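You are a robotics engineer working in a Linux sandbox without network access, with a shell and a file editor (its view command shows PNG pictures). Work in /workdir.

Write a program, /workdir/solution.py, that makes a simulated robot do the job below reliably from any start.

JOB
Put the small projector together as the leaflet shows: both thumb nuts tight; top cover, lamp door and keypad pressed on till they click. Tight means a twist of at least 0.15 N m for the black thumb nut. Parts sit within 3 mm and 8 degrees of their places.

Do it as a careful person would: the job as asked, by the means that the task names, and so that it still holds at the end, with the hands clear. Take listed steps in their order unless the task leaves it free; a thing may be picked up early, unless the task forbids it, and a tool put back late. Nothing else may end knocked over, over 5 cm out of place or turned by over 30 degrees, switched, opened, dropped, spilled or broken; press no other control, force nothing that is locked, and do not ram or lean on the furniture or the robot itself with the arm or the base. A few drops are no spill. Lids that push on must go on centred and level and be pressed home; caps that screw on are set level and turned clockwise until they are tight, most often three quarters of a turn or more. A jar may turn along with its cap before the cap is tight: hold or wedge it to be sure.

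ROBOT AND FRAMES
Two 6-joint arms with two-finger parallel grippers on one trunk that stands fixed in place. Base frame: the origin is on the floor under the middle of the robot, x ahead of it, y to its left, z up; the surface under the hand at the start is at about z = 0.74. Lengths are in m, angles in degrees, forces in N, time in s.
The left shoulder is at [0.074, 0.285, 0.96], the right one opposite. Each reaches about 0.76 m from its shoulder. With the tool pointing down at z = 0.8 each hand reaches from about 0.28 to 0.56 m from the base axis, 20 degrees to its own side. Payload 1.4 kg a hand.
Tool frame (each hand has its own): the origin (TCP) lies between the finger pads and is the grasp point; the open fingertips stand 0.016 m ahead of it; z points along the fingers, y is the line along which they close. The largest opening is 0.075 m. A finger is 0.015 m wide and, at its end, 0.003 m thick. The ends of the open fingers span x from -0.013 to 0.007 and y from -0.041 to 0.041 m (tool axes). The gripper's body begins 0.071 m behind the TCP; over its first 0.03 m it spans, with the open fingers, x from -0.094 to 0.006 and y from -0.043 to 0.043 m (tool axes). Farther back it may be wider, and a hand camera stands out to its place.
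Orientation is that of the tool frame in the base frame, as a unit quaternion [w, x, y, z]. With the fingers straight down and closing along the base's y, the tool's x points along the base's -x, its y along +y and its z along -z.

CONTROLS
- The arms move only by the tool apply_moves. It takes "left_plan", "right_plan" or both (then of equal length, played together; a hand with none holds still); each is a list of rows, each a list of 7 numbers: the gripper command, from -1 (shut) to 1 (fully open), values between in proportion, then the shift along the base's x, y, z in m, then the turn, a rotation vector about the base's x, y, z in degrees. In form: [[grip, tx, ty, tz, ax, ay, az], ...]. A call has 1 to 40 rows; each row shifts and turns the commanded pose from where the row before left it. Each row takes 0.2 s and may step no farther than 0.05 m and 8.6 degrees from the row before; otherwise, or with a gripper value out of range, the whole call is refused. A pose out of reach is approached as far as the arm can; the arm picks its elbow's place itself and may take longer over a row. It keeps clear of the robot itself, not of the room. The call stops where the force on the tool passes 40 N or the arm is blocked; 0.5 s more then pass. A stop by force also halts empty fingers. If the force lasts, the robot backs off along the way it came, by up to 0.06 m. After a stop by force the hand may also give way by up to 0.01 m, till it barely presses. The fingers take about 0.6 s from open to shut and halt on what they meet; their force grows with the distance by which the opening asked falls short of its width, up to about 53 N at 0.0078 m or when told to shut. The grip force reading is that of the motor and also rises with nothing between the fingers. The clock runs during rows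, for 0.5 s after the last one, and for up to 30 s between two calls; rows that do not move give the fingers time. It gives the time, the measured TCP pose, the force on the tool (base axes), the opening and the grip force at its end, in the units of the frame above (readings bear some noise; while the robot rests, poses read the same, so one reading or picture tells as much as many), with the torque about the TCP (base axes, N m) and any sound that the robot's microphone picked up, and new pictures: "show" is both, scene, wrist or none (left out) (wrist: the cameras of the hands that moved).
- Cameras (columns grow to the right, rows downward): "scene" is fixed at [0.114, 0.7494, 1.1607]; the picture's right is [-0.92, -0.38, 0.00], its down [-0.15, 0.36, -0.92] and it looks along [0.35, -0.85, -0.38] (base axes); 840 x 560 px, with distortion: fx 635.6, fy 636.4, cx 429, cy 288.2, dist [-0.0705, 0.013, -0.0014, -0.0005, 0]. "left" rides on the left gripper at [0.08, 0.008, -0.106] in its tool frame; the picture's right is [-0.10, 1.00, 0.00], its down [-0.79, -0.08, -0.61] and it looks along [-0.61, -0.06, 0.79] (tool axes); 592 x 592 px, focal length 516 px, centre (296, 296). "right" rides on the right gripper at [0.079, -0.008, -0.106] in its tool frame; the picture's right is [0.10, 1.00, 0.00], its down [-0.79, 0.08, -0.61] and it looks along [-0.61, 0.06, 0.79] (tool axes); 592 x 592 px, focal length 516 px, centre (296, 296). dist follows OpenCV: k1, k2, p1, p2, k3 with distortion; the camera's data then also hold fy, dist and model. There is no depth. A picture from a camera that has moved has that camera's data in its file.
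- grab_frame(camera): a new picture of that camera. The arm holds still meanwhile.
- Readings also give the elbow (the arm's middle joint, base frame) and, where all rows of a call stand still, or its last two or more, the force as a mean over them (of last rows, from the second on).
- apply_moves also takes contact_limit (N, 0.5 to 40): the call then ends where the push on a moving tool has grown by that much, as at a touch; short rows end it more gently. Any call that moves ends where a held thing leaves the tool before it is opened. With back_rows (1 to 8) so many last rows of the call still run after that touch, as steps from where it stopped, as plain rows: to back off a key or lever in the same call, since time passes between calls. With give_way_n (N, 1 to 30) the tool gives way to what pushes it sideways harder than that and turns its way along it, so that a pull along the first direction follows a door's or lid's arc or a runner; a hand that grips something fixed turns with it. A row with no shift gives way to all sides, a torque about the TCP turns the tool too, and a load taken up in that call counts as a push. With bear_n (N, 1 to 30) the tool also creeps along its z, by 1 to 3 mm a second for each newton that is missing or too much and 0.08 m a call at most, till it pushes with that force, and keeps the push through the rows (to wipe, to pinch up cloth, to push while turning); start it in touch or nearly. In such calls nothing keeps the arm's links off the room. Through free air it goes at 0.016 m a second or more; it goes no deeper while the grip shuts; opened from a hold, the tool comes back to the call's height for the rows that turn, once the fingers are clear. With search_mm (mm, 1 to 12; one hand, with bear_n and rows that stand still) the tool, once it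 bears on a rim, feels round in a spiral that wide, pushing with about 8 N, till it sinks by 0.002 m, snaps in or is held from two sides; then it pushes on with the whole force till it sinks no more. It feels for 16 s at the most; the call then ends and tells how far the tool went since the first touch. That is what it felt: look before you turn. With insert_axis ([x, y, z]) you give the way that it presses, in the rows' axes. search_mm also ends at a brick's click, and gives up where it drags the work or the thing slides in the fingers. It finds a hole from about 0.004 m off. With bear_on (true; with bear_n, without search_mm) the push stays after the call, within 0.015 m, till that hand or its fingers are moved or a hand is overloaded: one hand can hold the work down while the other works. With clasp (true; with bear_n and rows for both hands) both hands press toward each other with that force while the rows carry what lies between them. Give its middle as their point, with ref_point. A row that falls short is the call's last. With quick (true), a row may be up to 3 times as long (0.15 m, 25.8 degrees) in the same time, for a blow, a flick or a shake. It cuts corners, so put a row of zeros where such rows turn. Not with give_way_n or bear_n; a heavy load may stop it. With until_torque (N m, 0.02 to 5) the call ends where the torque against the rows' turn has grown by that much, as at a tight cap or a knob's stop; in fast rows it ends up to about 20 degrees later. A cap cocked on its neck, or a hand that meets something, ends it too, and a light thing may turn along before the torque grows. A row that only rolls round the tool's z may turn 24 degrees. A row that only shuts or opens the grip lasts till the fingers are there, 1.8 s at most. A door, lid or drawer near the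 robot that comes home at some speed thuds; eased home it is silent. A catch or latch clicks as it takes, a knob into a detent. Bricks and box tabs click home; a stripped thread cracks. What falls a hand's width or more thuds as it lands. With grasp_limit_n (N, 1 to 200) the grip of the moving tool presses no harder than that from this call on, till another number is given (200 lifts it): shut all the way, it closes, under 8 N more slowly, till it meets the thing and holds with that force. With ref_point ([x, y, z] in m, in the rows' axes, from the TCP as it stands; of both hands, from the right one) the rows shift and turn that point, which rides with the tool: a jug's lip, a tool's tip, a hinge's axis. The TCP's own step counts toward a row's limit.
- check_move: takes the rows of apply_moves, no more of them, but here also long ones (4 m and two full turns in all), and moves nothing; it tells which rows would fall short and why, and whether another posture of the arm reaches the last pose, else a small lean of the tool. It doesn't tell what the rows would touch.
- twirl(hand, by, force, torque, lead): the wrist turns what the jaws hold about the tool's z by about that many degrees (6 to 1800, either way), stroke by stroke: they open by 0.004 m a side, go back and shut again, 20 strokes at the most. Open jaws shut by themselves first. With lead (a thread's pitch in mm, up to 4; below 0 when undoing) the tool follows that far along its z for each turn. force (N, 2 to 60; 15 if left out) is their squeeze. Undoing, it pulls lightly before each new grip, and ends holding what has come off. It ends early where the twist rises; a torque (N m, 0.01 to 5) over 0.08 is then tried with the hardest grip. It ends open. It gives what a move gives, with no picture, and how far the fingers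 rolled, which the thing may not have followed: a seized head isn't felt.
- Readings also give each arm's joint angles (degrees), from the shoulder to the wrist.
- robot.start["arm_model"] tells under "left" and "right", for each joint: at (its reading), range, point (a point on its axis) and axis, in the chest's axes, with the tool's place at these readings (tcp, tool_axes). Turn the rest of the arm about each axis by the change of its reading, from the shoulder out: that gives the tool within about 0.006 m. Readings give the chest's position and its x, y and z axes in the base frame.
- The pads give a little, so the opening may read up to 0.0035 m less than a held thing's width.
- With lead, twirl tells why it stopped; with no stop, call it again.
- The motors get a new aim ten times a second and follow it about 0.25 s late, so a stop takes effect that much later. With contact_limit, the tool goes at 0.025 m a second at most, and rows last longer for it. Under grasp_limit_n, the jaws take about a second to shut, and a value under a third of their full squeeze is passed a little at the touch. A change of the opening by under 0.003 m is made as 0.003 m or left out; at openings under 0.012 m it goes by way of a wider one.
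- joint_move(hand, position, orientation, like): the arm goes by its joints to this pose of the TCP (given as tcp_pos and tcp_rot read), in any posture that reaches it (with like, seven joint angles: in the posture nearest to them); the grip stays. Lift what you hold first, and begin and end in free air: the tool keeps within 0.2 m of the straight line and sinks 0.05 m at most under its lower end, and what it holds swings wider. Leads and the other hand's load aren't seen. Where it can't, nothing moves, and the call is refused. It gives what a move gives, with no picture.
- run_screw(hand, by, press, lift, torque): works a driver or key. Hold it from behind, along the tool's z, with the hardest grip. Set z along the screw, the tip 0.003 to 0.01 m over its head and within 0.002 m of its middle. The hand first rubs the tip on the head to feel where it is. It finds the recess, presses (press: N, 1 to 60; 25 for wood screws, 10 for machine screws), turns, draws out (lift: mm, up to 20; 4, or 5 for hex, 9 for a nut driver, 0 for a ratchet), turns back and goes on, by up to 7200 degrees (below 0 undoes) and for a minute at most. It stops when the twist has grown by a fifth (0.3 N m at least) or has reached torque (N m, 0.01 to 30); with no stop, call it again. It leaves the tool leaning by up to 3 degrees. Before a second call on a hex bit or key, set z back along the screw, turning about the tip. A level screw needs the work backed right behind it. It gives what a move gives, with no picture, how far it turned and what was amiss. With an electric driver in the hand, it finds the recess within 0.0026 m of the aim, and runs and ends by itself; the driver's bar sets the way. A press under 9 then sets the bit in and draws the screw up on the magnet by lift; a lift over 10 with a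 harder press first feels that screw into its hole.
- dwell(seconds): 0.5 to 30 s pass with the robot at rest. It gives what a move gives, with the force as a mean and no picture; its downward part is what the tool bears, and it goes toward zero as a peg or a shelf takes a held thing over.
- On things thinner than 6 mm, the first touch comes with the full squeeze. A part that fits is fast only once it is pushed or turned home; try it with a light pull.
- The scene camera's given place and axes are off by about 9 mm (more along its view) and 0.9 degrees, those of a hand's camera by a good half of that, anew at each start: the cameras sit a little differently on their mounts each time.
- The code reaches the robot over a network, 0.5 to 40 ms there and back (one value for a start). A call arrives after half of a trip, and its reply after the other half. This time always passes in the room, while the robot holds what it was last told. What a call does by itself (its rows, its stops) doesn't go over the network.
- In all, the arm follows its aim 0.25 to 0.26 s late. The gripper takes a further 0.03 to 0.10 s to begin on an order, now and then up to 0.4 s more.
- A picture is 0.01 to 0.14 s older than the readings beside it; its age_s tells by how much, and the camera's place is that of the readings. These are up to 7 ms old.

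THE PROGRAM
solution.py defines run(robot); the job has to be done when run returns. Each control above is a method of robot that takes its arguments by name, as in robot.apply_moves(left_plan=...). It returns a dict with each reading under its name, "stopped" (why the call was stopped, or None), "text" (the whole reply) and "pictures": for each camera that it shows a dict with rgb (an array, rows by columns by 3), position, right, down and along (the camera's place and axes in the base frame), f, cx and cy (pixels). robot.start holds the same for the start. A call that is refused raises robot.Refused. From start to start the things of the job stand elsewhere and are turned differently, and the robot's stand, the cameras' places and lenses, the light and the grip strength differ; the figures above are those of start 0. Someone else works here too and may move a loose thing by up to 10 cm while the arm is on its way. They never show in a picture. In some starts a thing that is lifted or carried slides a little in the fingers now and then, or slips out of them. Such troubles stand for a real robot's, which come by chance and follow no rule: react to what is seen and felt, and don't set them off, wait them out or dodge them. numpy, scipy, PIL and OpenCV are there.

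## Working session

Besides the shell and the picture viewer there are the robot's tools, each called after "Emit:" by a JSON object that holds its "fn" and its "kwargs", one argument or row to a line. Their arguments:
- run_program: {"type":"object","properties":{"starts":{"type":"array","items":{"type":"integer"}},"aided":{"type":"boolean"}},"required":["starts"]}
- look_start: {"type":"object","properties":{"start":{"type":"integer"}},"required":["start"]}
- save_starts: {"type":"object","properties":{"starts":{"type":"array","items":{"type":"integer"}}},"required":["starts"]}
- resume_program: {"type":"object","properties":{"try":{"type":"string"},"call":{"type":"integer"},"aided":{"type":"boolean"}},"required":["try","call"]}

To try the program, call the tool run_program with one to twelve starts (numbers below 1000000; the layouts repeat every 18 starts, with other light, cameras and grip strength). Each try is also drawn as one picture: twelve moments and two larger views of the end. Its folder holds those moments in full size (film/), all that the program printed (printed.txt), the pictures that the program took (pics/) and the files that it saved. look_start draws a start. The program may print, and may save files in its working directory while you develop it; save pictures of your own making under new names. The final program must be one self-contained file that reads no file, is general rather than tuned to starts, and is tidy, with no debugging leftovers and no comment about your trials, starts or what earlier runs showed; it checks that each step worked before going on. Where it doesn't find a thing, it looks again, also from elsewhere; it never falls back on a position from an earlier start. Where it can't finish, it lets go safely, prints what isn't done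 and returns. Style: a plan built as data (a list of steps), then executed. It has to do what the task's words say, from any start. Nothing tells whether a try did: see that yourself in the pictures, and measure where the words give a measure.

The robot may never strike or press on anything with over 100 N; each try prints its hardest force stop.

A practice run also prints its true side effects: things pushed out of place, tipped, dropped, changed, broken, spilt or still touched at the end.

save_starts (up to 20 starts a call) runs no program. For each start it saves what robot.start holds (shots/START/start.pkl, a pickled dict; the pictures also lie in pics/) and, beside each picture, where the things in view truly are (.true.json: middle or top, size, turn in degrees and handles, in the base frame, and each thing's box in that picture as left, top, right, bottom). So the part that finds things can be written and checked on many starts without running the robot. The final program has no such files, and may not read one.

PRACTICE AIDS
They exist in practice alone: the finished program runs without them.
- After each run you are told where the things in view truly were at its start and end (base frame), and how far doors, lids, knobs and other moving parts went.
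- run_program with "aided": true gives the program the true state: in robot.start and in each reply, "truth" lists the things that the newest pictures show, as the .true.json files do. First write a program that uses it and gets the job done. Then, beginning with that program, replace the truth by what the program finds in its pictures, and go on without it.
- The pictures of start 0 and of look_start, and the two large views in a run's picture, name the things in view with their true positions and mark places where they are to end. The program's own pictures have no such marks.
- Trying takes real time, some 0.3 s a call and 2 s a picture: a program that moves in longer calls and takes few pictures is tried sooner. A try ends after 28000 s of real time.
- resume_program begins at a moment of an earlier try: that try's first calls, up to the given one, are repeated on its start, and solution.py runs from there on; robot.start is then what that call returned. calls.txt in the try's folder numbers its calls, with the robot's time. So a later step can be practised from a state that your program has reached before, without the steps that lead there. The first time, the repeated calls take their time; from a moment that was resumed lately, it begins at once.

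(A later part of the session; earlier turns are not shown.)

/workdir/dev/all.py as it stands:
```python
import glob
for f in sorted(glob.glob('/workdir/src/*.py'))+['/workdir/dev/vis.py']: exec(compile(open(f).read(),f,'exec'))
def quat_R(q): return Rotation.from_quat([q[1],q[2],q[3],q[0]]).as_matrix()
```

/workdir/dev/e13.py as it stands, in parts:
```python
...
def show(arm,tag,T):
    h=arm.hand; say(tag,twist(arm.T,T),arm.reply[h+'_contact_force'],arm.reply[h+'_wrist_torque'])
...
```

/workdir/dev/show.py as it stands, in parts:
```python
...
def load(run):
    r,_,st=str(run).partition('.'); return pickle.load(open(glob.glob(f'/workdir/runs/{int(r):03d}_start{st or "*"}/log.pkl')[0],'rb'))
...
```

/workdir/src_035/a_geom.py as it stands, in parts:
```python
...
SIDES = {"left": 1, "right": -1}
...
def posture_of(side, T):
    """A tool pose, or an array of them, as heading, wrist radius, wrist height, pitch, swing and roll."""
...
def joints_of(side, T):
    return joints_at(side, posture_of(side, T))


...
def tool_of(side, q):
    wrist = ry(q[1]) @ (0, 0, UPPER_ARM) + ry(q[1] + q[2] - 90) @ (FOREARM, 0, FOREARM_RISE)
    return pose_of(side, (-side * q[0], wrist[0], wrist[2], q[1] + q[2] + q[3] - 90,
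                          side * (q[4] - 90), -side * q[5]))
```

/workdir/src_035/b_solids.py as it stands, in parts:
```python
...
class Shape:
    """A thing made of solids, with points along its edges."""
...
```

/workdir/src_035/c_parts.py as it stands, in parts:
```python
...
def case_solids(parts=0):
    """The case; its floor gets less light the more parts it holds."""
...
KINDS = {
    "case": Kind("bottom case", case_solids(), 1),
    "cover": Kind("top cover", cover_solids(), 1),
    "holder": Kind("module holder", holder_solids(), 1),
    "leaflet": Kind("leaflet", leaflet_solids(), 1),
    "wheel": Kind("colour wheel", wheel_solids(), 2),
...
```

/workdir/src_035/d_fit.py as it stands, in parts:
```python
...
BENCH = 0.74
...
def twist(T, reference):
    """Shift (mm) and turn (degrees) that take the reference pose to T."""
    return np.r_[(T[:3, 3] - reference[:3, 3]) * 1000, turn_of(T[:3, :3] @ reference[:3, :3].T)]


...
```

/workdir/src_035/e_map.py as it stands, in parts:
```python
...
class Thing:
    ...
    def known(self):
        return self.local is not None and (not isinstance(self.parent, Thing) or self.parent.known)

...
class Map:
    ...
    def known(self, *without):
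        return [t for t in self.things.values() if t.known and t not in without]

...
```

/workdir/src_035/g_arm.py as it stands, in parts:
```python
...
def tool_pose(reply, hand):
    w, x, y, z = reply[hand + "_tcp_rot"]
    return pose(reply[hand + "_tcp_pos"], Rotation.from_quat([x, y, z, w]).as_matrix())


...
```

```bash
cd /workdir && cat > dev/mv3.py <<'E'
exec(open('dev/all.py').read())
import pickle,sys
np.set_printoptions(precision=1,suppress=True,linewidth=200)
r,s=sys.argv[1].split('.'); a,b=map(float,sys.argv[2:4])
for m in pickle.load(open(f'runs/{int(r):03d}_start{s}/moves.pkl','rb')):
    if a<=m['t']<=b:
        print(m['t'],joints_of(m['side'],m['read']),joints_of(m['side'],m['aim'])-joints_of(m['side'],m['read']),m['F'],'STOP' if m['why'] else twist(m['aim'],m['read'])[:3], [k for k in m if k not in ('t','side','read','aim','F','why','held')] if m['t']==a else '')
E
python dev/mv3.py 35.37 416.9 450 | cut -c1-200; echo; python dev/mv3.py 35.37 483 560 | cut -c1-160; grep -n "moves" -B3 -A6 dev/trace.py | head -50
```

```text
416.9 [  8.4  54.2  60.8  53.2 122.8  82.8] [ 0.  -0.3  0.4 -0.3  0.5  0.1] [0.7, -0.2, 0.9] [ 0.2 -1.   1.3] ['before', 'M', 'opening']
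423.0 [16.7 71.3 39.  15.9 85.7 -8.4] [ 0.2 -0.2 -0.8  0.7 -0.4  0. ] [-6.9, -2.2, -0.8] [-0.1  3.7  6.4] 
423.8 [16.7 71.2 38.7 16.2 85.7 -8.5] [ 0.2 -0.1 -0.5  0.4 -0.4  0.1] [-8.1, -2.6, -0.5] [-0.5  3.5  3.6] 
424.5 [16.7 71.  39.  15.9 85.7 -8.4] [ 0.2  0.  -0.8  0.7 -0.5  0. ] [-8.4, -2.5, -0.7] [-0.6  3.5  3.5] 
426.7 [17.1 74.2 33.7 17.8 85.8 -8.1] [-0.   0.5 -0.6  0.2 -0.2 -0.1] [-10.0, -3.1, 0.4] [ 0.5  0.2 -1.5] 
428.4 [17.1 75.2 33.  19.4 85.2 -7.6] [-0.1  0.  -1.   0.3 -0.5 -0.1] [-11.7, -3.8, 0.1] [2. 1. 6.] 
430.1 [17.  74.3 33.6 19.7 84.5 -7.5] [-0.1  0.4 -2.   0.2 -0.1 -0.1] [-15.3, -4.0, -0.6] [5.1 0.9 8.7] 
431.1 [17.3 74.1 34.3 21.1 85.1 -7.4] [0. 0. 0. 0. 0. 0.] [11.5, 2.6, -0.1] STOP 
432.7 [17.3 73.8 34.5 23.2 85.2 -7.3] [0. 0. 0. 0. 0. 0.] [8.2, 3.4, -0.6] STOP 
434.3 [17.1 73.4 33.9 26.3 85.1 -7.5] [0. 0. 0. 0. 0. 0.] [7.9, 2.3, -0.8] STOP 
435.9 [17.1 73.  34.  28.8 85.2 -7.5] [0. 0. 0. 0. 0. 0.] [8.0, 2.1, -0.6] STOP 
437.5 [17.2 72.8 33.7 31.8 85.3 -7.6] [0. 0. 0. 0. 0. 0.] [-8.0, -2.5, -1.0] STOP 
438.2 [17.  71.2 33.4 31.1 85.2 -7.8] [ 0.1  1.6 -1.   0.7  0.1  0.1] [5.1, 1.5, -0.3] [ -2.8   0.4 -13.2] 
439.1 [17.  71.6 32.3 31.8 85.3 -7.8] [ 0.1  1.3  0.  -0.  -0.   0.1] [-5.9, -1.4, -1.1] [ -2.9   0.1 -14.2] 
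443.8 [16.9 72.3 36.5 15.2 84.5 -7. ] [ 0.1  1.7 -1.4  1.6 -0.2  0.2] [-10.7, -3.1, 0.2] [ -4.3   0.9 -15.2] 
444.6 [16.9 72.3 36.9 15.2 84.4 -7. ] [ 0.1  1.8 -1.8  1.6 -0.2  0.1] [-10.3, -2.1, -0.9] [ -3.    1.5 -12.2] 
445.3 [16.9 72.2 36.9 15.2 84.4 -7. ] [ 0.1  1.8 -1.8  1.6 -0.2  0.1] [-9.7, -2.1, -0.4] [ -3.    1.5 -12.3] 
447.5 [16.8 75.4 33.3 15.8 84.3 -7. ] [ 0.   1.7 -1.6  1.4 -0.1 -0. ] [-8.6, -2.4, 0.4] [ -2.8  -0.3 -12.7] 
449.2 [17.  76.4 35.1 18.3 84.8 -6.9] [0. 0. 0. 0. 0. 0.] [7.4, 2.4, -2.0] STOP 

483.0 [16.9 76.3 35.4 17.9 84.9 -7.7] [ 0.   1.  -4.8  0.4 -0.3  0.2] [-26.8, -9.2, -1.9] [12.9  4.9 22.5] ['before', 'M', 'opening']
483.7 [16.9 76.3 35.4 17.9 84.9 -7.7] [ 0.   1.  -4.8  0.4 -0.3  0.2] [-28.4, -8.0, -1.9] [12.9  4.9 22.5] 
485.3 [16.9 74.3 33.7 22.6 85.  -7.8] [ 0.   1.6 -1.9  0.3 -0.  -0. ] [-20.1, -6.1, -0.6] [ 1.7  0.8 -6.1] 
486.0 [17.  74.3 34.  22.6 85.1 -7.8] [-0.   1.6 -2.1  0.4 -0.2 -0. ] [-17.6, -5.8, -0.9] [ 2.3  1.  -4.9] 
491.4 [ 21.8  72.4  38.5  10.5 109.9  11.6] [ 0.1  0.6  0.1 -0.4 -0.5  0.8] [7.8, 3.3, -1.4] [-1.   3.2 -6.8] 
492.1 [ 21.8  72.4  38.3  10.4 109.8  11.5] [ 0.1  0.6  0.2 -0.2 -0.5  0.9] [-12.4, -4.9, 0.4] [-1.8  2.7 -8. ] 
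492.8 [ 21.8  72.3  38.1  10.3 109.8  11.5] [ 0.1  0.7  0.5 -0.1 -0.5  1. ] [-3.0, -0.7, 0.1] [ -2.9   2.1 -11.4] 
493.6 [ 21.8  72.3  38.1  10.3 109.9  11.5] [ 0.1  0.7  0.5 -0.1 -0.5  1. ] [-2.5, -0.5, -0.9] [ -2.9   2.  -11.5] 
495.2 [ 22.1  72.7  40.2   7.3 109.6  11.9] [-0.3  1.2 -0.1  0.4 -0.7  0.2] [3.3, 2.9, 0.6] [ -2.6  -2.4 -15.7] 
496.7 [ 21.8  73.6  40.7   6.4 108.9  12. ] [-0.3  1.   0.   0.4 -0.7  0.4] [3.2, 0.9, 0.5] [ -2.5  -2.4 -13.7] 
497.6 [ 21.7  74.6  41.7   3.6 109.   12. ] [-0.2  2.2 -0.9  0.9 -0.7  0.4] [0.4, 0.0, 1.0] [ -4.   -2.3 -22.7] 
498.4 [ 21.7  75.7  41.5   3.4 108.8  12. ] [-0.2  1.7 -0.7  0.5 -0.6  0.4] [-6.9, -2.9, 1.5] [ -2.6  -2.2 -16.8] 
499.7 [ 21.7  75.8  41.    3.5 109.   12.1] [-0.2  1.5 -0.2  0.5 -0.7  0.3] [-2.7, -1.9, 0.5] [ -3.9  -1.9 -18.2] 
500.4 [ 21.7  75.1  40.5   5.4 108.7  11.9] [-0.2  0.9 -0.2  0.1 -0.5  0.4] [5.9, 3.1, -1.0] [ -1.4  -1.8 -10.6] 
505.0 [ 18.9  42.1 101.4 -21.1  67.8 -17.8] [ 0.1  1.8  0.1 -0.3  0.1 -0.6] [-0.4, -0.6, 1.1] [ -3.4  -0.6 -16.2] 
505.7 [ 18.9  42.  101.4 -21.1  67.8 -17.8] [ 0.1  1.8  0.1 -0.3  0.1 -0.6] [-0.6, 0.0, 0.8] [ -3.4  -0.5 -16.3] 
507.4 [ 18.9  43.  102.5 -23.3  67.8 -17.6] [ 0.1  1.8 -0.3  0.2  0.1 -0.8] [0.7, 1.1, 0.6] [ -3.1  -0.8 -16. ] 
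508.9 [ 19.1  43.6 102.8 -23.2  68.5 -18.7] [ 0.3  1.9 -0.6 -0.2  0.2 -0.5] [-2.5, -0.8, 2.0] [ -1.2   1.8 -13.5] 
510.5 [ 19.5  43.9 102.2 -23.3  68.7 -18.4] [ 0.1  1.7 -0.3 -0.6  0.1 -0.6] [-0.3, -0.7, -1.2] [ -0.6   0.3 -12.3] 
511.6 [ 19.5  45.6 102.4 -25.9  68.7 -18.5] [ 0.2  1.9 -0.5  0.   0.1 -0.5] [-5.9, -2.5, 3.4] [ -2.4   0.3 -15. ] 
512.3 [ 19.6  45.8 102.4 -26.2  68.8 -18.4] [ 0.1  1.9 -0.5  0.1  0.  -0.6] [-0.8, -0.6, 0.9] [ -2.4  -0.6 -15.4] 
513.2 [ 19.5  45.8 102.3 -26.1  68.7 -18.4] [ 0.1  1.9 -0.4  0.   0.1 -0.6] [0.5, 1.0, 0.9] [ -2.7  -0.3 -15.8] 
514.2 [ 19.7  42.7 101.9 -22.4  68.8 -18.4] [ 0.1  0.9 -0.5  0.5  0.1 -0.5] [0.7, 0.8, -1.7] [-1.   0.5 -7.2] 
515.1 [ 19.6  42.7 101.8 -22.2  68.8 -18.5] [ 0.2  0.9 -0.4  0.3  0.1 -0.5] [0.3, 0.1, -1.4] [-0.9  1.  -6.9] 
519.4 [ 28.1  59.   53.2  41.1 109.6  38.7] [-0.1  1.6  0.7 -0.9 -0.8  0.4] [1.1, 0.4, 0.8] [ -3.6   0.2 -18.3] 
520.1 [ 28.1  59.   53.2  41.1 109.6  38.7] [-0.1  1.6  0.7 -0.9 -0.8  0.4] [-0.3, 0.7, -0.1] [ -3.6   0.2 -18.4] 
522.1 [ 28.5  59.3  51.4  42.5 110.1  38.5] [-0.4  1.1  1.2 -0.9 -1.4  0.2] [8.4, 5.2, 0.1] [ -3.5  -2.2 -16.8] 
523.7 [ 27.8  59.3  53.5  41.3 108.8  39.1] [-0.4  1.   1.4 -1.3 -1.6  0.1] [-2.0, -0.9, 0.2] [ -3.5  -1.1 -15.9] 
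525.2 [ 27.7  59.4  53.8  40.7 108.3  39. ] [-0.4  0.7  1.4 -1.1 -1.3  0.2] [1.7, 0.7, 0.7] [ -3.5  -1.3 -13.3] 
526.8 [ 27.9  58.6  54.   41.1 108.7  39.2] [-0.5  1.1  1.3 -1.4 -1.6 -0. ] [9.6, 5.3, 0.2] [ -2.7  -2.  -17.1] 
527.9 [ 27.8  60.3  56.1  37.1 108.8  39.1] [-0.5  1.5  0.9 -1.2 -1.9 -0.1] [3.0, 1.1, 0.7] [ -3.9  -1.9 -19.1] 
528.8 [ 28.   60.5  56.3  36.8 108.8  39.2] [-0.7  1.5  0.8 -1.1 -2.  -0.2] [6.5, 4.3, -0.2] [ -3.   -3.5 -18.7] 
530.1 [ 27.6  60.7  56.4  36.7 108.1  38.9] [-0.3  1.3  0.7 -1.1 -1.2  0.1] [0.3, 0.5, 0.5] [ -3.   -1.  -15.7] 
530.8 [ 27.5  60.5  56.2  38.  108.1  38.8] [-0.4  0.9  0.2 -0.9 -1.5  0.1] [-9.7, -4.4, -0.5] [-0.2  0.3 -9.1] 
535.9 [-11.9  55.   56.2  40.5  81.7 -25.1] [ 0.   0.6  0.7 -0.8  0.2 -0.1] [3.2, -0.9, 0.5] [-1.2 -0.2 -8.7] 
536.6 [-11.8  54.9  56.3  40.4  81.8 -25.1] [-0.   0.7  0.6 -0.7  0.1 -0.1] [2.9, -1.0, 0.9] [-1.2 -0.2 -8.9] 
538.4 [-12.   55.4  59.3  36.3  81.9 -25.3] [-0.1  1.4 -0.4  0.1 -0.1 -0.4] [3.5, -0.7, -0.3] [ -1.7  -0.8 -11.1] 
539.9 [-11.7  54.8  60.7  34.7  82.4 -25.4] [-0.   1.6 -0.4  0.1  0.1 -0.3] [2.5, -0.4, 0.8] [ -2.   -0.4 -12.6] 
541.6 [-11.8  54.9  60.3  34.6  82.3 -25.3] [-0.1  1.8  0.3 -0.4  0.1 -0.4] [0.4, 0.7, 0.9] [ -4.2  -1.  -18.1] 
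543.2 [-11.8  55.2  61.9  33.3  82.6 -25.3] [-0.1  1.9 -0.8  0.5 -0.1 -0.4] [4.3, -0.4, 0.2] [ -2.7  -0.6 -14.5] 
544.7 [-12.   55.4  60.3  34.8  81.9 -25.6] [ 0.   1.8 -0.  -0.2  0.4 -0.2] [7.8, -0.6, 0.2] [ -3.4  -0.2 -16.4] 
546.2 [-11.8  55.3  61.4  33.9  82.7 -25.5] [ 0.   1.7 -0.5 -0.1  0.1 -0.1] [-3.6, 0.6, -0.4] [ -1.7   0.  -13.6] 
547.7 [-11.8  55.4  61.7  33.3  82.4 -25.2] [ 0.   1.6 -1.1  0.7  0.1 -0.2] [3.0, -0.8, 0.0] [-1.2 -0.3 -9.6] 
549.7 [-11.8  56.   61.3  33.2  82.2 -25.3] [-0.   2.6  0.1  1.6  0.3 -0.2] [3.7, -0.1, 2.4] [-14.2   1.3 -27.1] 
550.6 [-11.8  56.7  62.4  31.5  82.1 -25.5] [-0.   2.5 -0.4  2.2  0.5 -0.1] [3.3, 0.1, 1.5] [-13.9   1.4 -24.1] 
551.3 [-11.6  56.7  61.5  32.4  82.3 -25.5] [-0.3  1.2 -0.2 -0.   0.2 -0.1] [8.4, -1.1, -1.8] [ -2.6  -3.1 -10.5] 
552.2 [-11.9  56.7  61.6  32.2  81.9 -25.6] [ 0.1  1.2 -0.3  0.1  0.6  0. ] [1.0, -0.1, -0.6] [ -2.1  -0.7 -10. ] 
553.0 [-11.9  56.6  61.5  32.4  81.9 -25.6] [ 0.   1.7 -1.2  0.6  0.1 -0.2] [-3.3, 1.5, -3.6] [ -1.1  -0.3 -10.7] 
554.1 [-11.9  56.7  60.6  33.1  81.9 -25.7] [-0.   1.7 -0.2 -0.1  0.2 -0.2] [-1.6, -0.1, -0.1] [ -2.8  -0.6 -14.3] 
557.5 [17.8 55.4 59.6 40.5 97.9 16.7] [-0.1  1.2  1.2 -1.1 -0.5  0.2] [3.4, 0.4, 1.2] [ -4.5  -0.7 -16.2] 
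558.2 [17.8 55.3 59.9 40.4 97.9 16.6] [-0.1  1.2  1.  -1.1 -0.5  0.3] [0.6, 0.2, 1.1] [ -3.8  -0.6 -15.4] 
559.0 [17.8 55.3 59.9 40.4 97.9 16.6] [-0.1  1.2  1.  -1.  -0.5  0.3] [-0.3, -0.3, 1.7] [ -3.8  -0.5 -15.4] 
56-    if r or c[1] is not None: say('    seated' if r else '    NOT SEATED',c[0]); r or note('N')
57-wrap_(Job,'check_seat',before=before_seated,after=after_seated)
58-wrap_(Scout,'rummage',after=lambda j,r,c,t:t.known and (say('    RUMMAGED',t.name,'%.2f'%t.merit,t.T[:3,3]*1000,'lean %.0f'%lean_of(t.T)),note('U')))
59:def after_play(a,r,c,path,*x,**k): DEV.setdefault('moves',[]).append(dict(t=DEV['t'],side=a.side,before=c,aim=a.aim,read=a.read,F=a.reply[a.hand+'_contact_force'],M=a.reply[a.hand+'_wrist_torque'],why=r,held=a.held and a.held.name,opening=a.opening))
60-wrap_(Arm,'play',before=lambda a,*x,**k:(a.aim,a.read),after=after_play)
61-wrap_(Map,'touches',before=lambda w,t,h,S,x:say('    touches',twist(t.T,h.T@S)))
62-wrap_(Thing,'forget',before=lambda t:t.known and DEV['step'] and (say('  FORGET',t.name),note('g')))
63-wrap_(Job,'feel_rim',after=lambda j,r,c,*a:say('    rim %.1f'%(r*1000)))
64-wrap_(Bench,'block',before=lambda b,c:(say('  BLOCK',c.sum()),note('B')))
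65-wrap_(Job,'rake',before=lambda j,t:(say('  RAKE',t.name,t.T[:3,3]*1000,yaw_of(t.T)),note('R')),after=lambda j,r,c,t:say('  raked',t.T[:3,3]*1000,yaw_of(t.T)))
--
90-    j.world['case'].shape=Shape(case_solids(min(12,sum(t.fitted for t in j.world.known()))))
91-    return j,d['step']
92-def save_logs():
93:    pickle.dump(DEV['log'],open('log.pkl','wb')); pickle.dump(DEV.get('moves'),open('moves.pkl','wb'))
94-_carry=carry_out
95-def carry_out(job,step):
96-    i=PLAN.index(step) if step in PLAN else 99
97-    if i>DEV.get('stop',99) and i<99: return 'stopped for the test'
98-    say('STEP',i,step.words,'call',DEV['n']); DEV['step']=i; note(f' {i}:')
99-    if 0<i<99: dump(job,i)
```

```bash
cd /workdir && python dev/show.py 35.37 57 59 74 101 -c=2 -z=0.9 && cp v/s.jpg v/s1.jpg; python - <<'E'
from PIL import Image
im=Image.open('/workdir/runs/035_start37/film.png'); print(im.size); im.convert('RGB').resize((im.size[0]*3//4,im.size[1]*3//4)).save('/workdir/v/f.jpg',quality=85)
E
```

```text
(1280, 1000)
```

View /workdir/v/s1.jpg

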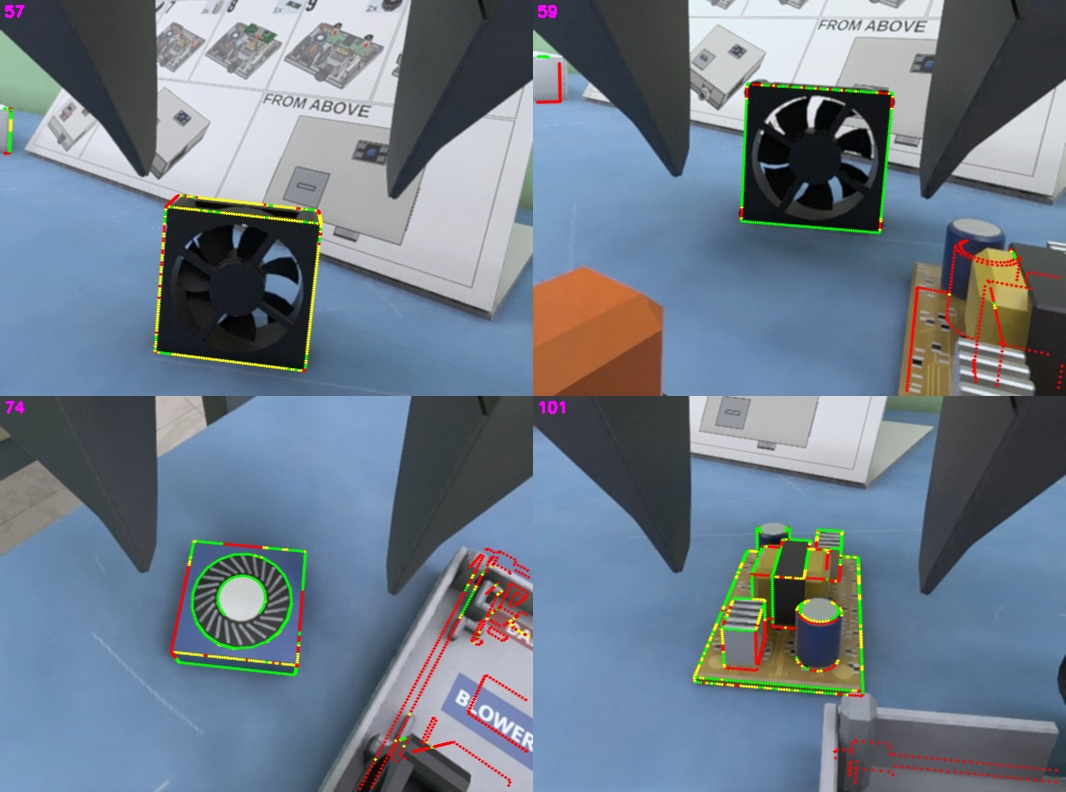

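View /workdir/v/f.jpg

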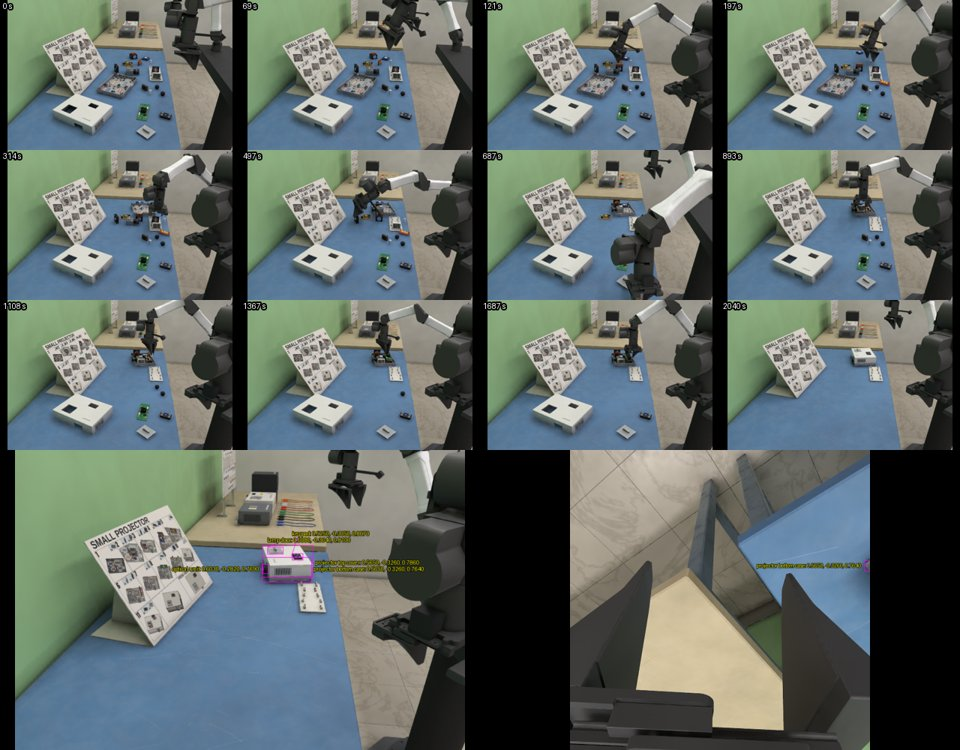

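```bash
cd /workdir && cat > dev/kchk.py <<'E'
exec(open('dev/all.py').read())
import pickle,glob,sys
np.set_printoptions(precision=1,suppress=True,linewidth=200)
for s in [0,1,2,3,4,5,6,29,31,33,44,200,201,202,203,204,205]:
    d=pickle.load(open(f'shots/{s}/start.pkl','rb'))
    o=''
    for h in SIDES:
        q=np.delete(d[h+'_joint angles'],2); T=tool_pose(d,h)
        o+=f"  {joints_of(SIDES[h],T)-q} {(T-tool_of(SIDES[h],q))[:3,3]*1000}"
    print(s,o,d['chest position'])
print(d['arm_model']['right'])
E
python dev/kchk.py; sed -n 285,292p runs/035_start37/calls.txt | cut -c1-400; ls runs/035_start37/pics | head -4
```

```text
0   [ 0.   0.1 -0.   0.  -0.1 -0.1] [-0.3 -0.3 -0.3]  [-0.  -0.1  0.1  0.   0.  -0. ] [-0.3 -0.4  0.4] [-0.0, -0.0001, 0.9599]
1   [ 0.  -0.1  0.1 -0.1 -0.   0. ] [-0.3  0.  -0.2]  [ 0.   0.1 -0.1  0.  -0.   0. ] [0.2 0.4 0.1] [0.0001, -0.0, 0.9599]
2   [-0.   0.  -0.  -0.1 -0.  -0. ] [0.3 0.2 0. ]  [-0.  -0.1  0.1  0.  -0.  -0. ] [-0.3 -0.1  0.1] [0.0, -0.0, 0.9601]
3   [-0.1 -0.1  0.  -0.  -0.1 -0.1] [ 0.  -0.   0.2]  [-0.1 -0.1  0.1 -0.   0.  -0.1] [-0.6 -0.1 -0. ] [-0.0, -0.0002, 0.96]
4   [ 0. -0.  0. -0. -0.  0.] [-0.  -0.1 -0.2]  [-0.  0. -0. -0.  0.  0.] [ 0.1 -0.1 -0. ] [-0.0, -0.0001, 0.9601]
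5   [-0.  -0.  -0.1  0.1 -0.1 -0. ] [ 0.1 -0.1  0.5]  [-0.   0.  -0.   0.  -0.2 -0. ] [ 0.1  0.2 -0.2] [-0.0001, 0.0, 0.9599]
6   [-0.   0.1 -0.1  0.1 -0.1 -0.1] [ 0.1 -0.   0.2]  [-0.  -0.   0.1 -0.1  0.1 -0. ] [ 0.  -0.5 -0.2] [0.0001, 0.0001, 0.9601]
29   [-0.   0.1 -0.1  0.   0.   0. ] [0.1 0.2 0.1]  [-0.1 -0.1  0.1 -0.  -0.1 -0. ] [-0.6 -0.2 -0.1] [-0.0001, -0.0001, 0.9601]
31   [ 0.   0.1 -0.   0.  -0.1 -0.1] [-0.1 -0.1 -0.3]  [-0.1 -0.   0.  -0.1 -0.   0. ] [ 0.3 -0.3 -0.1] [0.0001, 0.0, 0.96]
33   [ 0.1 -0.1  0.1 -0.2  0.1 -0.1] [ 0.3 -0.4 -0. ]  [-0.1 -0.   0.  -0.  -0.  -0.1] [-0.  -0.2 -0.1] [0.0001, 0.0002, 0.96]
44   [ 0.1 -0.  -0.1  0.   0.   0. ] [ 0.1 -0.4  0.3]  [-0.1  0.1 -0.1  0.1 -0.   0. ] [-0.3 -0.4 -0. ] [0.0, -0.0, 0.96]
200   [-0.   0.  -0.1 -0.   0.1 -0. ] [0.3 0.5 0.1]  [ 0.   0.  -0.   0.   0.1  0.1] [-0.  -0.1  0.2] [0.0001, -0.0001, 0.9599]
201   [-0.  -0.1  0.1 -0.1  0.  -0. ] [0.4 0.1 0.1]  [ 0.   0.  -0.1 -0.   0.1  0. ] [0.4 0.1 0.2] [0.0, -0.0002, 0.9599]
202   [-0.   0.1 -0.1 -0.  -0.1  0. ] [ 0.5 -0.1  0.1]  [-0.  -0.1  0.1 -0.  -0.  -0.1] [-0.4 -0.  -0.2] [0.0, -0.0, 0.9601]
203   [-0.  -0.   0.1 -0.  -0.1 -0.1] [-0.4 -0.1 -0.2]  [ 0.   0.1 -0.1  0.1  0.   0. ] [ 0.  -0.1  0.2] [0.0001, -0.0, 0.96]
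204   [ 0.   0.  -0.1  0.1  0.1  0. ] [0.2 0.  0.2]  [-0.1 -0.1  0.1 -0.1 -0.  -0.1] [-0.  -0.4 -0.1] [-0.0001, 0.0001, 0.96]
205   [ 0.1  0.1 -0.1  0.2  0.1 -0. ] [-0.3 -0.2 -0.2]  [-0.  -0.   0.1 -0.1 -0.1 -0. ] [-0.3  0.1 -0.5] [0.0002, 0.0001, 0.96]
{'at': [-32.59, 4.8, 0.0, 98.84, 76.18, 90.51, -32.53], 'range': [[-148.0, 173.0], [-88.0, 118.0], [0.0, 0.0], [2.0, 175.0], [-88.0, 88.0], [2.0, 178.0], [-118.0, 118.0]], 'point': [[0.06, -0.3, -0.0409], [0.0769, -0.3108, 0.0], [0.0769, -0.3108, 0.0], [0.0955, -0.3226, 0.2631], [0.308, -0.4585, 0.2636], [0.3415, -0.4799, 0.1897], [0.3081, -0.459, 0.1543]], 'axis': [[0.0, 0.0, 1.0], [0.5386, 0.8426, 0.0], [0.0, 0.0, 0.0], [0.5386, 0.8426, 0.0], [0.5386, 0.8426, 0.0], [-0.8426, 0.5386, -0.0032], [-0.0021, -0.0092, -1.0]], 'slides': [False, False, False, False, False, False, False], 'tcp': [0.2638, -0.4601, 0.0234], 'tool_axes': [[-1.0, 0.001, 0.0021], [0.001, 1.0, -0.0092], [-0.0021, -0.0092, -1.0]]}
285 415.9 s apply_moves
286 416.9 s apply_moves
287 416.9 s grab_frame
288 423.0 s apply_moves
289 423.8 s apply_moves
290 424.5 s apply_moves
291 424.5 s grab_frame
292 426.7 s apply_moves
000_left.json
000_left.png
000_right.json
000_right.png
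```

```bash
cd /workdir && sed -n 66,110p dev/trace.py; cat dev/all.py; cat dev/show.py
```

```text
wrap_(Job,'stroke',after=lambda j,r,c,a,at,*x:say('    stroke',round(r[0]),'%.2f'%r[1],x[2:],[round(v*100) for v in x[1][-3:]],twist(a.T,at(r[0])),a.force,a.torque,'%.1f'%(a.opening*1000)))
def before_recover(j,*a):
    say('  RECOVER',a and a[0] and a[0].name); note('T')
wrap_(Job,'recover',before=before_recover)
_ti=Trouble.__init__
def ti_(s,*a): _ti(s,*a); say('  TROUBLE',*a)
Trouble.__init__=ti_
SHARED={**{id(k):('kind',n) for n,k in KINDS.items()},**{id(k.shape):('shape',n) for n,k in KINDS.items()}}
class Pk(pickle.Pickler):
    def persistent_id(s,o):
        if isinstance(o,Proxy): return ('robot',0)
        if isinstance(o,type) and globals().get(o.__name__) is o and o is not Rotation: return ('cls',o.__name__)
        return SHARED.get(id(o))
def dump(job,i):
    j=copy.copy(job); j.view=None; j.lookouts={a:l.view for a,l in job.lookouts.items()}; j.bench=copy.copy(job.bench); j.bench.points=j.bench.ground=None
    c=job.world['case']; sh,c.shape=c.shape,None; b=io.BytesIO(); Pk(b).dump(j); c.shape=sh
    pickle.dump(dict(step=i,t=DEV['t'],job=zlib.compress(b.getvalue())),open(f'state{i}.pkl','wb'))
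def restore(robot,blob):
    d=pickle.loads(blob)
    class Up(pickle.Unpickler):
        def persistent_load(s,p): return robot if p[0]=='robot' else globals()[p[1]] if p[0]=='cls' else KINDS[p[1]] if p[0]=='kind' else KINDS[p[1]].shape
    j=Up(io.BytesIO(zlib.decompress(d['job']))).load(); b=j.bench; DEV['t']=d['t']
    b.points=b.CORNER+np.moveaxis(np.indices(b.SIZE),0,-1)*b.CELL; b.ground=np.dstack([b.points,np.full(b.SIZE,BENCH)]).reshape(-1,3)
    j.lookouts={a:Lookouts(a,v,b.places) for a,v in j.lookouts.items()}
    j.world['case'].shape=Shape(case_solids(min(12,sum(t.fitted for t in j.world.known()))))
    return j,d['step']
def save_logs():
    pickle.dump(DEV['log'],open('log.pkl','wb')); pickle.dump(DEV.get('moves'),open('moves.pkl','wb'))
_carry=carry_out
def carry_out(job,step):
    i=PLAN.index(step) if step in PLAN else 99
    if i>DEV.get('stop',99) and i<99: return 'stopped for the test'
    say('STEP',i,step.words,'call',DEV['n']); DEV['step']=i; note(f' {i}:')
    if 0<i<99: dump(job,i)
    return _carry(job,step)
_run=run
def run(robot):
    global Job
    robot=Proxy(robot)
    try:
        if 'BLOB' in globals():
            job,first=restore(robot,BLOB)
            if 'patch' in globals(): patch(job)
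            for step in PLAN[first:]:
                why=carry_out(job,step)
import glob
for f in sorted(glob.glob('/workdir/src/*.py'))+['/workdir/dev/vis.py']: exec(compile(open(f).read(),f,'exec'))
def quat_R(q): return Rotation.from_quat([q[1],q[2],q[3],q[0]]).as_matrix()
# show.py run i j k ... : overlays of the believed poses on logged pictures
exec(open('/workdir/dev/all.py').read())
import glob
def load(run):
    r,_,st=str(run).partition('.'); return pickle.load(open(glob.glob(f'/workdir/runs/{int(r):03d}_start{st or "*"}/log.pkl')[0],'rb'))
def view_of(l):
    v=View(dict(rgb=cv2.imdecode(l['jpg'],1),f=l['f'],cx=l['centre'][0]+.5,cy=l['centre'][1]+.5),l['cam'],[(gripper_shape(l['opening'],.8),l['tool'])])
    v.raw=cv2.imdecode(l['jpg'],1).astype(np.float32); v.rgb=(v.raw*v.gain).astype(np.float32); v.opponent=(v.rgb@TO_OPPONENT).astype(np.float32); return v
def items_of(l): return {n:(Shape(case_solids(min(12,l['parts']))) if n=='case' and l.get('parts') else KINDS[n.split()[0]].shape,T) for n,T in l['things'].items() if n!='leaflet'}
if __name__=='__main__':
    a=[x for x in sys.argv[2:] if x[0]!='-']; o=dict(x[1:].split('=') for x in sys.argv[2:] if x[0]=='-')
    L=load(sys.argv[1]); ims=[]; box_=eval(o.get('box','(0,0,592,440)'))
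    for i in a:
        if ':' in i: L=load(i.split(':')[0]); i=i.split(':')[1]
        l=L[int(i.rstrip('r'))]; ims.append(overlay(view_of(l),[] if i[-1]=='r' else list(items_of(l).values()),box_=box_,zoom=float(o.get('z',1.3))))
    sheet('/workdir/v/s.jpg',ims,int(o.get('c',2)),a)
```

```bash
cd /workdir && cat > dev/st.py <<'E'
# helpers: state('35.37',4) -> job restored offline
exec(open('/workdir/dev/show.py').read().split("if __name__")[0])
import io,zlib
class Dummy:
    Refused=RuntimeError
def state(run,i):
    r,s=run.split('.'); d=pickle.load(open(f'/workdir/runs/{int(r):03d}_start{s}/state{i}.pkl','rb'))
    class Up(pickle.Unpickler):
        def persistent_load(s,p): return Dummy() if p[0]=='robot' else globals()[p[1]] if p[0]=='cls' else KINDS[p[1]] if p[0]=='kind' else KINDS[p[1]].shape
    j=Up(io.BytesIO(zlib.decompress(d['job']))).load(); b=j.bench
    b.points=b.CORNER+np.moveaxis(np.indices(b.SIZE),0,-1)*b.CELL; b.ground=np.dstack([b.points,np.full(b.SIZE,BENCH)]).reshape(-1,3)
    j.view=next(iter(j.lookouts.values()))
    j.world['case'].shape=Shape(case_solids(min(12,sum(t.fitted for t in j.world.known()))))
    return j
np.set_printoptions(precision=1,suppress=True,linewidth=220)
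E
cat > dev/cal.py <<'E'
exec(open('dev/st.py').read())
for d in sorted(glob.glob('runs/03[045]_start*')):
    run=d[5:8]+'.'+d.split('start')[1]
    M=pickle.load(open(d+'/moves.pkl','rb'))
    try: j=state(run,3)
    except Exception as e: continue
    for h,a in j.arms.items():
        J3=[joints_of(m['side'],m['read'])[2] for m in M if m['side']==a.side]
        if min(J3)<42: print(run,h,'minJ3 %.1f'%min(J3),a.eye.numbers[:7],a.eye.numbers[7:10],a.eye.numbers[10:12],a.eye.numbers[12:15])
E
python dev/cal.py
```

```text
030.31 right minJ3 38.9 [-0.4  1.3 -0.3 -1.5 -0.9 -1.1  0.5] [-4.2 -0.7  0.2] [-0.1 -1.1] [-0.8  1.3 -5.2]
030.44 right minJ3 40.3 [ 0.4  1.7 -0.6 -0.4 -3.5  2.1  0.4] [-2.4 -6.5 -0.2] [-0.1 -1.1] [ 3.3  0.9 -1.8]
034.34 right minJ3 32.9 [-0.1  1.1 -0.4  2.  -0.8 -1.2  0.4] [-2.6 -3.2 -4.2] [-0.2 -0.6] [ 4.7 -0.6 -2.2]
034.35 left minJ3 38.1 [-0.3  0.   0.6  1.2 -1.9  1.5  0.4] [ 3.5  2.  -1.5] [ 0.2 -0.5] [ 4.7 -2.9 -7.4]
034.35 right minJ3 25.1 [-0.7  0.8 -1.   1.7 -2.1 -2.9  0.4] [-0.8 -2.2 -1.4] [-0.4 -0.2] [-6.  -0.1 -4.7]
034.36 right minJ3 28.5 [-0.7  0.2  0.5  2.5  0.7 -0.3  0.4] [ 8.6 -0.4 -6. ] [-0.2 -0.6] [ 4.1 -2.  -5.9]
034.38 right minJ3 38.9 [-1.1  1.3 -0.7 -0.8 -0.8 -3.3  0.4] [-8.5  1.   0.9] [-0.1 -1.1] [ 1.   0.3 -1.4]
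034.40 left minJ3 41.7 [ 0.5  0.1 -0.3 -0.9  0.8 -0.9  0.9] [-8.5  0.9 -0.4] [ 0.1 -0.5] [-0.6 -3.1 -9.5]
034.40 right minJ3 25.6 [-0.1  0.6  0.1  3.7  0.7  2.7  0.2] [ 8.5  1.6 -2.8] [-0.2 -0.5] [ 2.2 -0.  -1.1]
034.46 left minJ3 41.9 [ 0.   0.1  0.3  0.7 -0.5 -2.   0.2] [-0.9  0.4 -0.9] [ 0.1 -0.3] [-2.6  0.7  0.8]
035.37 right minJ3 32.3 [ 0.4  1.8 -0.2  6.6 -1.6  0.4  0.3] [17.  -4.9 -2.7] [ 0.5 -1.1] [ 0.5  4.2 -4.6]
035.39 left minJ3 36.3 [1.  0.7 0.9 2.1 0.4 1.5 0.2] [ 8.  -0.1 -0.4] [ 0.1 -0.4] [-1.6 -0.3 -4.3]
035.39 right minJ3 37.8 [-0.7  0.7  0.2  1.9 -1.3 -1.9  0.2] [-2.9 -3.8 -3.9] [-0.1 -0.8] [ 2.9 -0.1 -4.3]
035.50 left minJ3 40.6 [-0.7  0.7 -0.1 -1.4 -0.6  2.8  0.4] [-3.9  0.9 -1.7] [ 0.1 -0.9] [3.6 1.1 7.6]
035.50 right minJ3 21.8 [ 1.   0.2 -0.5  0.3  1.3  0.5  0.5] [ 7.6 -0.7  0.7] [-0.2 -0.1] [-2.   4.1 -8.6]
035.56 left minJ3 35.7 [ 2.   0.7 -0.4  0.2  2.2 -0.8  0.5] [11.2 -3.5 -0.6] [-0.  -0.4] [ 6.1  2.1 -2.6]
```

```bash
cd /workdir && cat > dev/cal2.py <<'E'
exec(open('dev/st.py').read())
import re
rows=[]
for d in sorted(glob.glob('runs/03[045]_start*')):
    run=d[5:8]+'.'+d.split('start')[1]
    L=load(run); tr={int(m.group(1)):m.group(2) for m in re.finditer(r'see#(\d+) (.*)',open(d+'/trace.txt').read())}
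    for i,l in enumerate(L):
        if i not in tr: continue
        side=SIDES[l['hand']]
        r=lambda T:np.hypot(*posture_of(side,T)[1:3])
        rn,rr=r(l['tool']),r(l['read'])
        if max(rn,rr)>0.499: rows.append((rn,rr,run,i,tr[i][:110]))
for r in sorted(rows): print('%.4f %.4f %s %d %s'%r)
E
python -c "
exec(open('dev/st.py').read()); print(load('35.37')[3].keys())"; python dev/cal2.py
```

```text
dict_keys(['t', 'hand', 'jpg', 'f', 'centre', 'cam', 'tool', 'read', 'opening', 'things', 'truth', 'held', 'parts'])
0.4950 0.5001 035.39 23 case 0.93/0.92/823 d0.6,0.4 | video 0.99/0.98/157 d2.9,0.3
0.4954 0.5000 030.31 110 nut 1 0.82/75 d0.6,0.2
0.4958 0.5009 035.50 177 cover 0.89/0.87/303 d1.1,0.1
0.4971 0.4998 035.65 30 optics 0.50/0.43/496 d1.7,0.6 | lamp 0.90/0.83/92 d0.7,0.1
0.4973 0.5016 030.31 109 nut 1 0.94/148 d2.7,0.1
0.4973 0.5021 035.50 178 cover 0.80/0.70/230 d1.1,0.2
0.4974 0.4996 030.31 180 door 0.75/261 d0.1,0.3 | cover 0.95/258 d0.2,0.1 | holder 0.95/49 d0.7,0.1
0.4990 0.4937 034.36 75 case 0.85/261 d1.7,0.1 | nut 1 0.97/132 d0.3,0.0 | spacer 1 1.00/82 d0.3,0.1
0.4990 0.4919 030.31 155 cover 0.96/295 d1.3,0.2
0.4992 0.4892 034.38 104 spacer 2 0.71/59 d0.3,0.1 | case 0.91/414 d1.2,0.4 | holder 0.98/53 d1.7,0.2
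0.4995 0.4889 035.56 63 lamp 0.78/0.76/457 d0.0,0.1 | case 0.96/0.94/678 d1.0,0.1
0.4996 0.4854 035.37 46 wheel 0.85/0.76/297 d0.2,0.4 | case 0.98/0.97/856 d0.7,0.1 | mains 0.96/0.97/48 d0.2,0.1
0.4998 0.4924 034.46 37 case 0.95/133 d1.9,0.1 | lamp 0.96/558 d0.3,0.1
0.5000 0.5033 034.38 89 filter 0.68/425 s22 d2.8,0.8 | case 0.89/870 d2.0,0.3 | cover 0.87/233 d1.3,0.2 | video 0.91/403 d0.2,0.0 | do
0.5002 0.4855 035.37 53 optics 0.67/0.61/659 d1.3,1.0 | cover 1.00/1.00/73 d3.7,0.2 | video 0.89/0.85/334 d1.1,0.1 | lamp 0.73/0.70/12
0.5003 0.4999 034.35 40 optics 0.52/599 d0.2,0.4 | case 0.93/740 s9 d2.3,0.3 | holder 0.78/48 d0.5,0.0
0.5007 0.4944 034.40 34 fan 0.92/284 d1.4,0.3 | ballast 0.98/119 d0.6,0.2
0.5007 0.5014 034.35 161 door 0.96/347 d1.0,0.2
0.5008 0.5049 035.39 46 lamp 0.77/0.77/445 d0.2,0.1 | case 0.95/0.94/708 d1.6,0.3 | video 0.96/0.94/227 d0.3,0.1 | nut 2 0.96/0.93/69 
0.5009 0.5027 034.34 21 case 0.94/711 d3.0,0.3
0.5011 0.4834 035.37 75 case 0.86/0.83/130 d0.6,0.0 | blower 0.86/0.82/529 s30 d7.8,1.0
0.5014 0.4972 034.47 33 optics 0.35/387 d3.5,0.1 | lamp 0.89/120 d1.2,0.5
0.5015 0.5020 034.34 43 lamp 0.79/449 d0.2,0.3 | case 0.97/714 d1.5,0.1 | holder 0.96/170 d1.0,0.1 | ballast 0.89/328 d0.1,0.0 | blowe
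0.5016 0.5036 030.31 39 fan 0.78/200 d0.2,0.3 | case 0.93/529 d1.6,0.2
0.5017 0.4968 035.60 70 mains 0.83/0.71/813 d0.6,0.4
0.5020 0.4926 034.38 110 video 0.84/630 d0.2,0.2 | case 0.89/275 d1.1,0.1 | holder 0.79/256 d0.3,0.1
0.5021 0.4967 034.36 76 spacer 1 0.63/59 d1.3,0.4 | case 0.88/204 d1.2,0.1
0.5024 0.5012 030.44 24 case 0.96/798 d0.5,0.4
0.5029 0.4887 035.37 110 filter 0.91/0.87/417 d0.4,0.3 | case 0.92/0.88/900 d3.2,0.2 | holder 0.68/0.61/610 d0.6,0.0
0.5030 0.4982 034.47 34 optics 0.62/190 d0.5,0.9 | lamp 0.59/212 d1.4,0.1 | blower 0.47/251 d0.4,0.3
0.5032 0.4906 035.37 54 optics~ 0.74/0.72/605 d4.7,2.4 | case 0.92/0.91/725 s10 d3.8,0.3 | blower 0.99/0.99/215 d1.0,0.1
0.5032 0.4960 035.50 88 mains 0.68/0.67/781 d2.0,0.0
0.5033 0.4881 035.37 226 door 0.78/0.45/254 d0.3,0.2 | cover 1.00/1.00/178 d0.3,0.0
0.5034 0.4917 035.56 19 case 0.84/0.80/900 d1.6,0.3 | mains 0.83/0.82/356 d2.7,0.3 | fan 1.00/1.00/91 d0.6,0.1 | blower 0.98/0.97/259 
0.5036 0.4859 035.37 73 case 0.87/0.82/362 d1.1,0.1 | mains 0.88/0.85/484 d0.9,0.1 | lamp 0.72/0.69/409 d0.9,0.3
0.5037 0.4945 034.38 109 video 0.83/639 d0.2,0.1 | case 0.92/239 d1.4,0.2 | holder 0.79/343 d0.5,0.1
0.5038 0.4861 035.37 230 cover 1.00/1.00/188 d1.0,0.2
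0.5038 0.4858 035.37 72 lamp 0.72/0.72/376 d0.1,0.2 | case 0.86/0.82/448 d1.7,0.2 | mains 0.88/0.84/456 d0.1,0.1
0.5044 0.5024 030.44 43 lamp 0.80/518 d0.3,0.5 | case 0.93/758 d1.1,0.1
0.5046 0.5000 035.60 69 mains 0.89/0.88/900 d2.9,0.3
0.5047 0.5048 034.35 41 case 0.95/796 d0.3,0.1 | optics 0.57/624 d1.3,1.4
0.5048 0.4948 034.38 111 case 0.91/379 d1.2,0.1 | holder 0.94/545 d0.9,0.1 | video 0.85/778 d0.8,0.6
0.5052 0.4909 035.37 47 case 0.97/0.96/900 d1.3,0.1 | holder 0.53/0.41/71 d0.8,0.1 | lamp 0.97/0.82/43 d0.2,0.0 | wheel 0.86/0.71/279 
0.5053 0.4922 035.56 180 cover 0.75/0.67/315 d0.0,0.0 | case 0.06/0.13/55 d0.1,0.0 REJ
0.5053 0.4981 035.50 89 mains 0.44/0.41/620 d0.3,0.5
0.5055 0.4913 035.37 224 door 0.53/0.51/223 d0.1,0.4 | cover 0.99/0.99/196 s9 d4.1,0.1
0.5059 0.5046 034.35 99 video 0.78/653 d0.9,0.6 | case 0.94/301 d1.8,0.2 | holder 0.94/623 d0.4,0.1
0.5064 0.4919 035.37 225 door 0.49/0.46/254 d0.2,0.4 | cover 1.00/1.00/161 d1.0,0.1
0.5065 0.5010 034.40 122 keypad 0.94/289 d0.4,0.0 | nut 2 0.00/120 d0.0,0.0 REJ | nut 2~ 0.01/125 d3.5,0.0 REJ
0.5066 0.4987 035.50 61 lamp 0.81/0.70/465 d1.5,0.6
0.5067 0.4922 035.37 227 door~ 0.69/0.67/236 d1.1,2.9 | cover 1.00/1.00/161 d2.4,0.1
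0.5069 0.5071 034.35 44 fan 0.82/207 d0.3,0.0 | case 0.93/575 d0.6,0.2 | mains 0.90/160 d1.6,0.2 | spacer 1 0.66/57 d0.8,0.1
0.5072 0.5049 035.39 148 cover 0.86/0.86/446 d0.1,0.1 | case 0.89/0.84/216 s13 d2.5,0.2
0.5078 0.5091 034.34 20 case 0.96/884 d0.4,0.2
0.5079 0.4936 035.37 228 door~ 0.76/0.74/239 d3.1,1.2 | cover 0.80/0.66/167 d1.0,0.0
0.5082 0.4939 035.37 229 cover 1.00/1.00/134 d0.9,0.0 | door 0.96/0.96/298 d1.6,0.4
0.5085 0.5061 035.39 147 cover 0.84/0.81/449 d0.1,0.0 | case 0.84/0.84/175 d4.2,0.3
0.5095 0.4965 035.56 181 cover~ 0.99/0.99/333 d1.7,0.4
0.5099 0.5010 035.50 62 lamp~ 0.67/0.61/303 d6.4,3.5 | blower 0.42/0.32/373 d1.8,0.3
0.5101 0.5079 034.36 90 case 0.79/419 s20 d4.9,0.3 | nut 1 0.99/106 d0.1,0.0
0.5110 0.5051 034.40 58 mains 0.81/816 d2.7,0.1
0.5111 0.4946 035.37 104 mains~ 0.73/0.51/742 d4.8,0.8 | case 0.29/0.15/94 d2.5,0.1 REJ
0.5123 0.5130 034.35 39 optics 0.88/575 d0.1,0.4 | case 0.96/824 d2.5,0.2 | holder 0.89/118 d0.1,0.0
0.5127 0.5137 034.35 53 lamp 0.76/458 d0.0,0.1 | case 0.94/666 d1.5,0.2 | spacer 2 0.96/97 d0.7,0.2
0.5137 0.5120 034.36 91 nut 1 0.96/78 d1.4,0.1 | case 0.23/300 d0.4,0.0 REJ
0.5140 0.4983 035.37 71 lamp 0.85/0.79/385 d0.2,0.2 | case 0.77/0.62/417 s20 d5.5,0.3 | mains 0.88/0.87/603 d0.0,0.0
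0.5143 0.5073 035.50 59 lamp 0.91/0.90/433 d1.8,0.1
0.5148 0.5022 035.37 61 fan~ 0.63/0.48/293 s12 d7.3,13.9 | mains 0.20/0.16/85 d0.2,0.0 REJ
0.5160 0.5038 035.37 57 cover 0.62/0.54/44 d3.1,0.2 | fan 0.87/0.82/341 s23 d5.8,0.2
0.5168 0.5057 035.37 58 cover 0.49/0.53/52 s15 d4.5,0.3 | fan 0.91/0.90/321 d3.1,0.2
0.5170 0.5047 035.37 60 fan 0.72/0.68/274 d1.8,0.3
0.5172 0.5007 035.37 103 mains 0.78/0.52/900 s11 d4.3,0.1
0.5193 0.5068 035.56 179 cover 0.74/0.67/315 d0.2,0.1
0.5193 0.5040 035.37 74 case 0.18/0.18/514 d2.3,0.1 REJ | blower~ 0.84/0.77/554 d11.5,0.1
0.5193 0.5135 034.40 59 mains 0.52/575 d1.6,0.4
0.5200 0.5135 035.50 56 lamp 0.90/0.88/407 d1.2,0.1
0.5200 0.5071 035.37 59 cover 0.26/0.16/56 d1.8,0.1 REJ | mains 0.34/0.15/265 d1.4,0.1 REJ | fan~ 0.90/0.88/250 d9.3,0.1
0.5210 0.5052 035.37 102 mains 0.86/0.72/748 d1.8,1.1
0.5218 0.5056 035.37 101 case 0.24/0.25/66 d2.6,0.2 REJ | mains~ 0.85/0.77/900 d11.4,0.2
```

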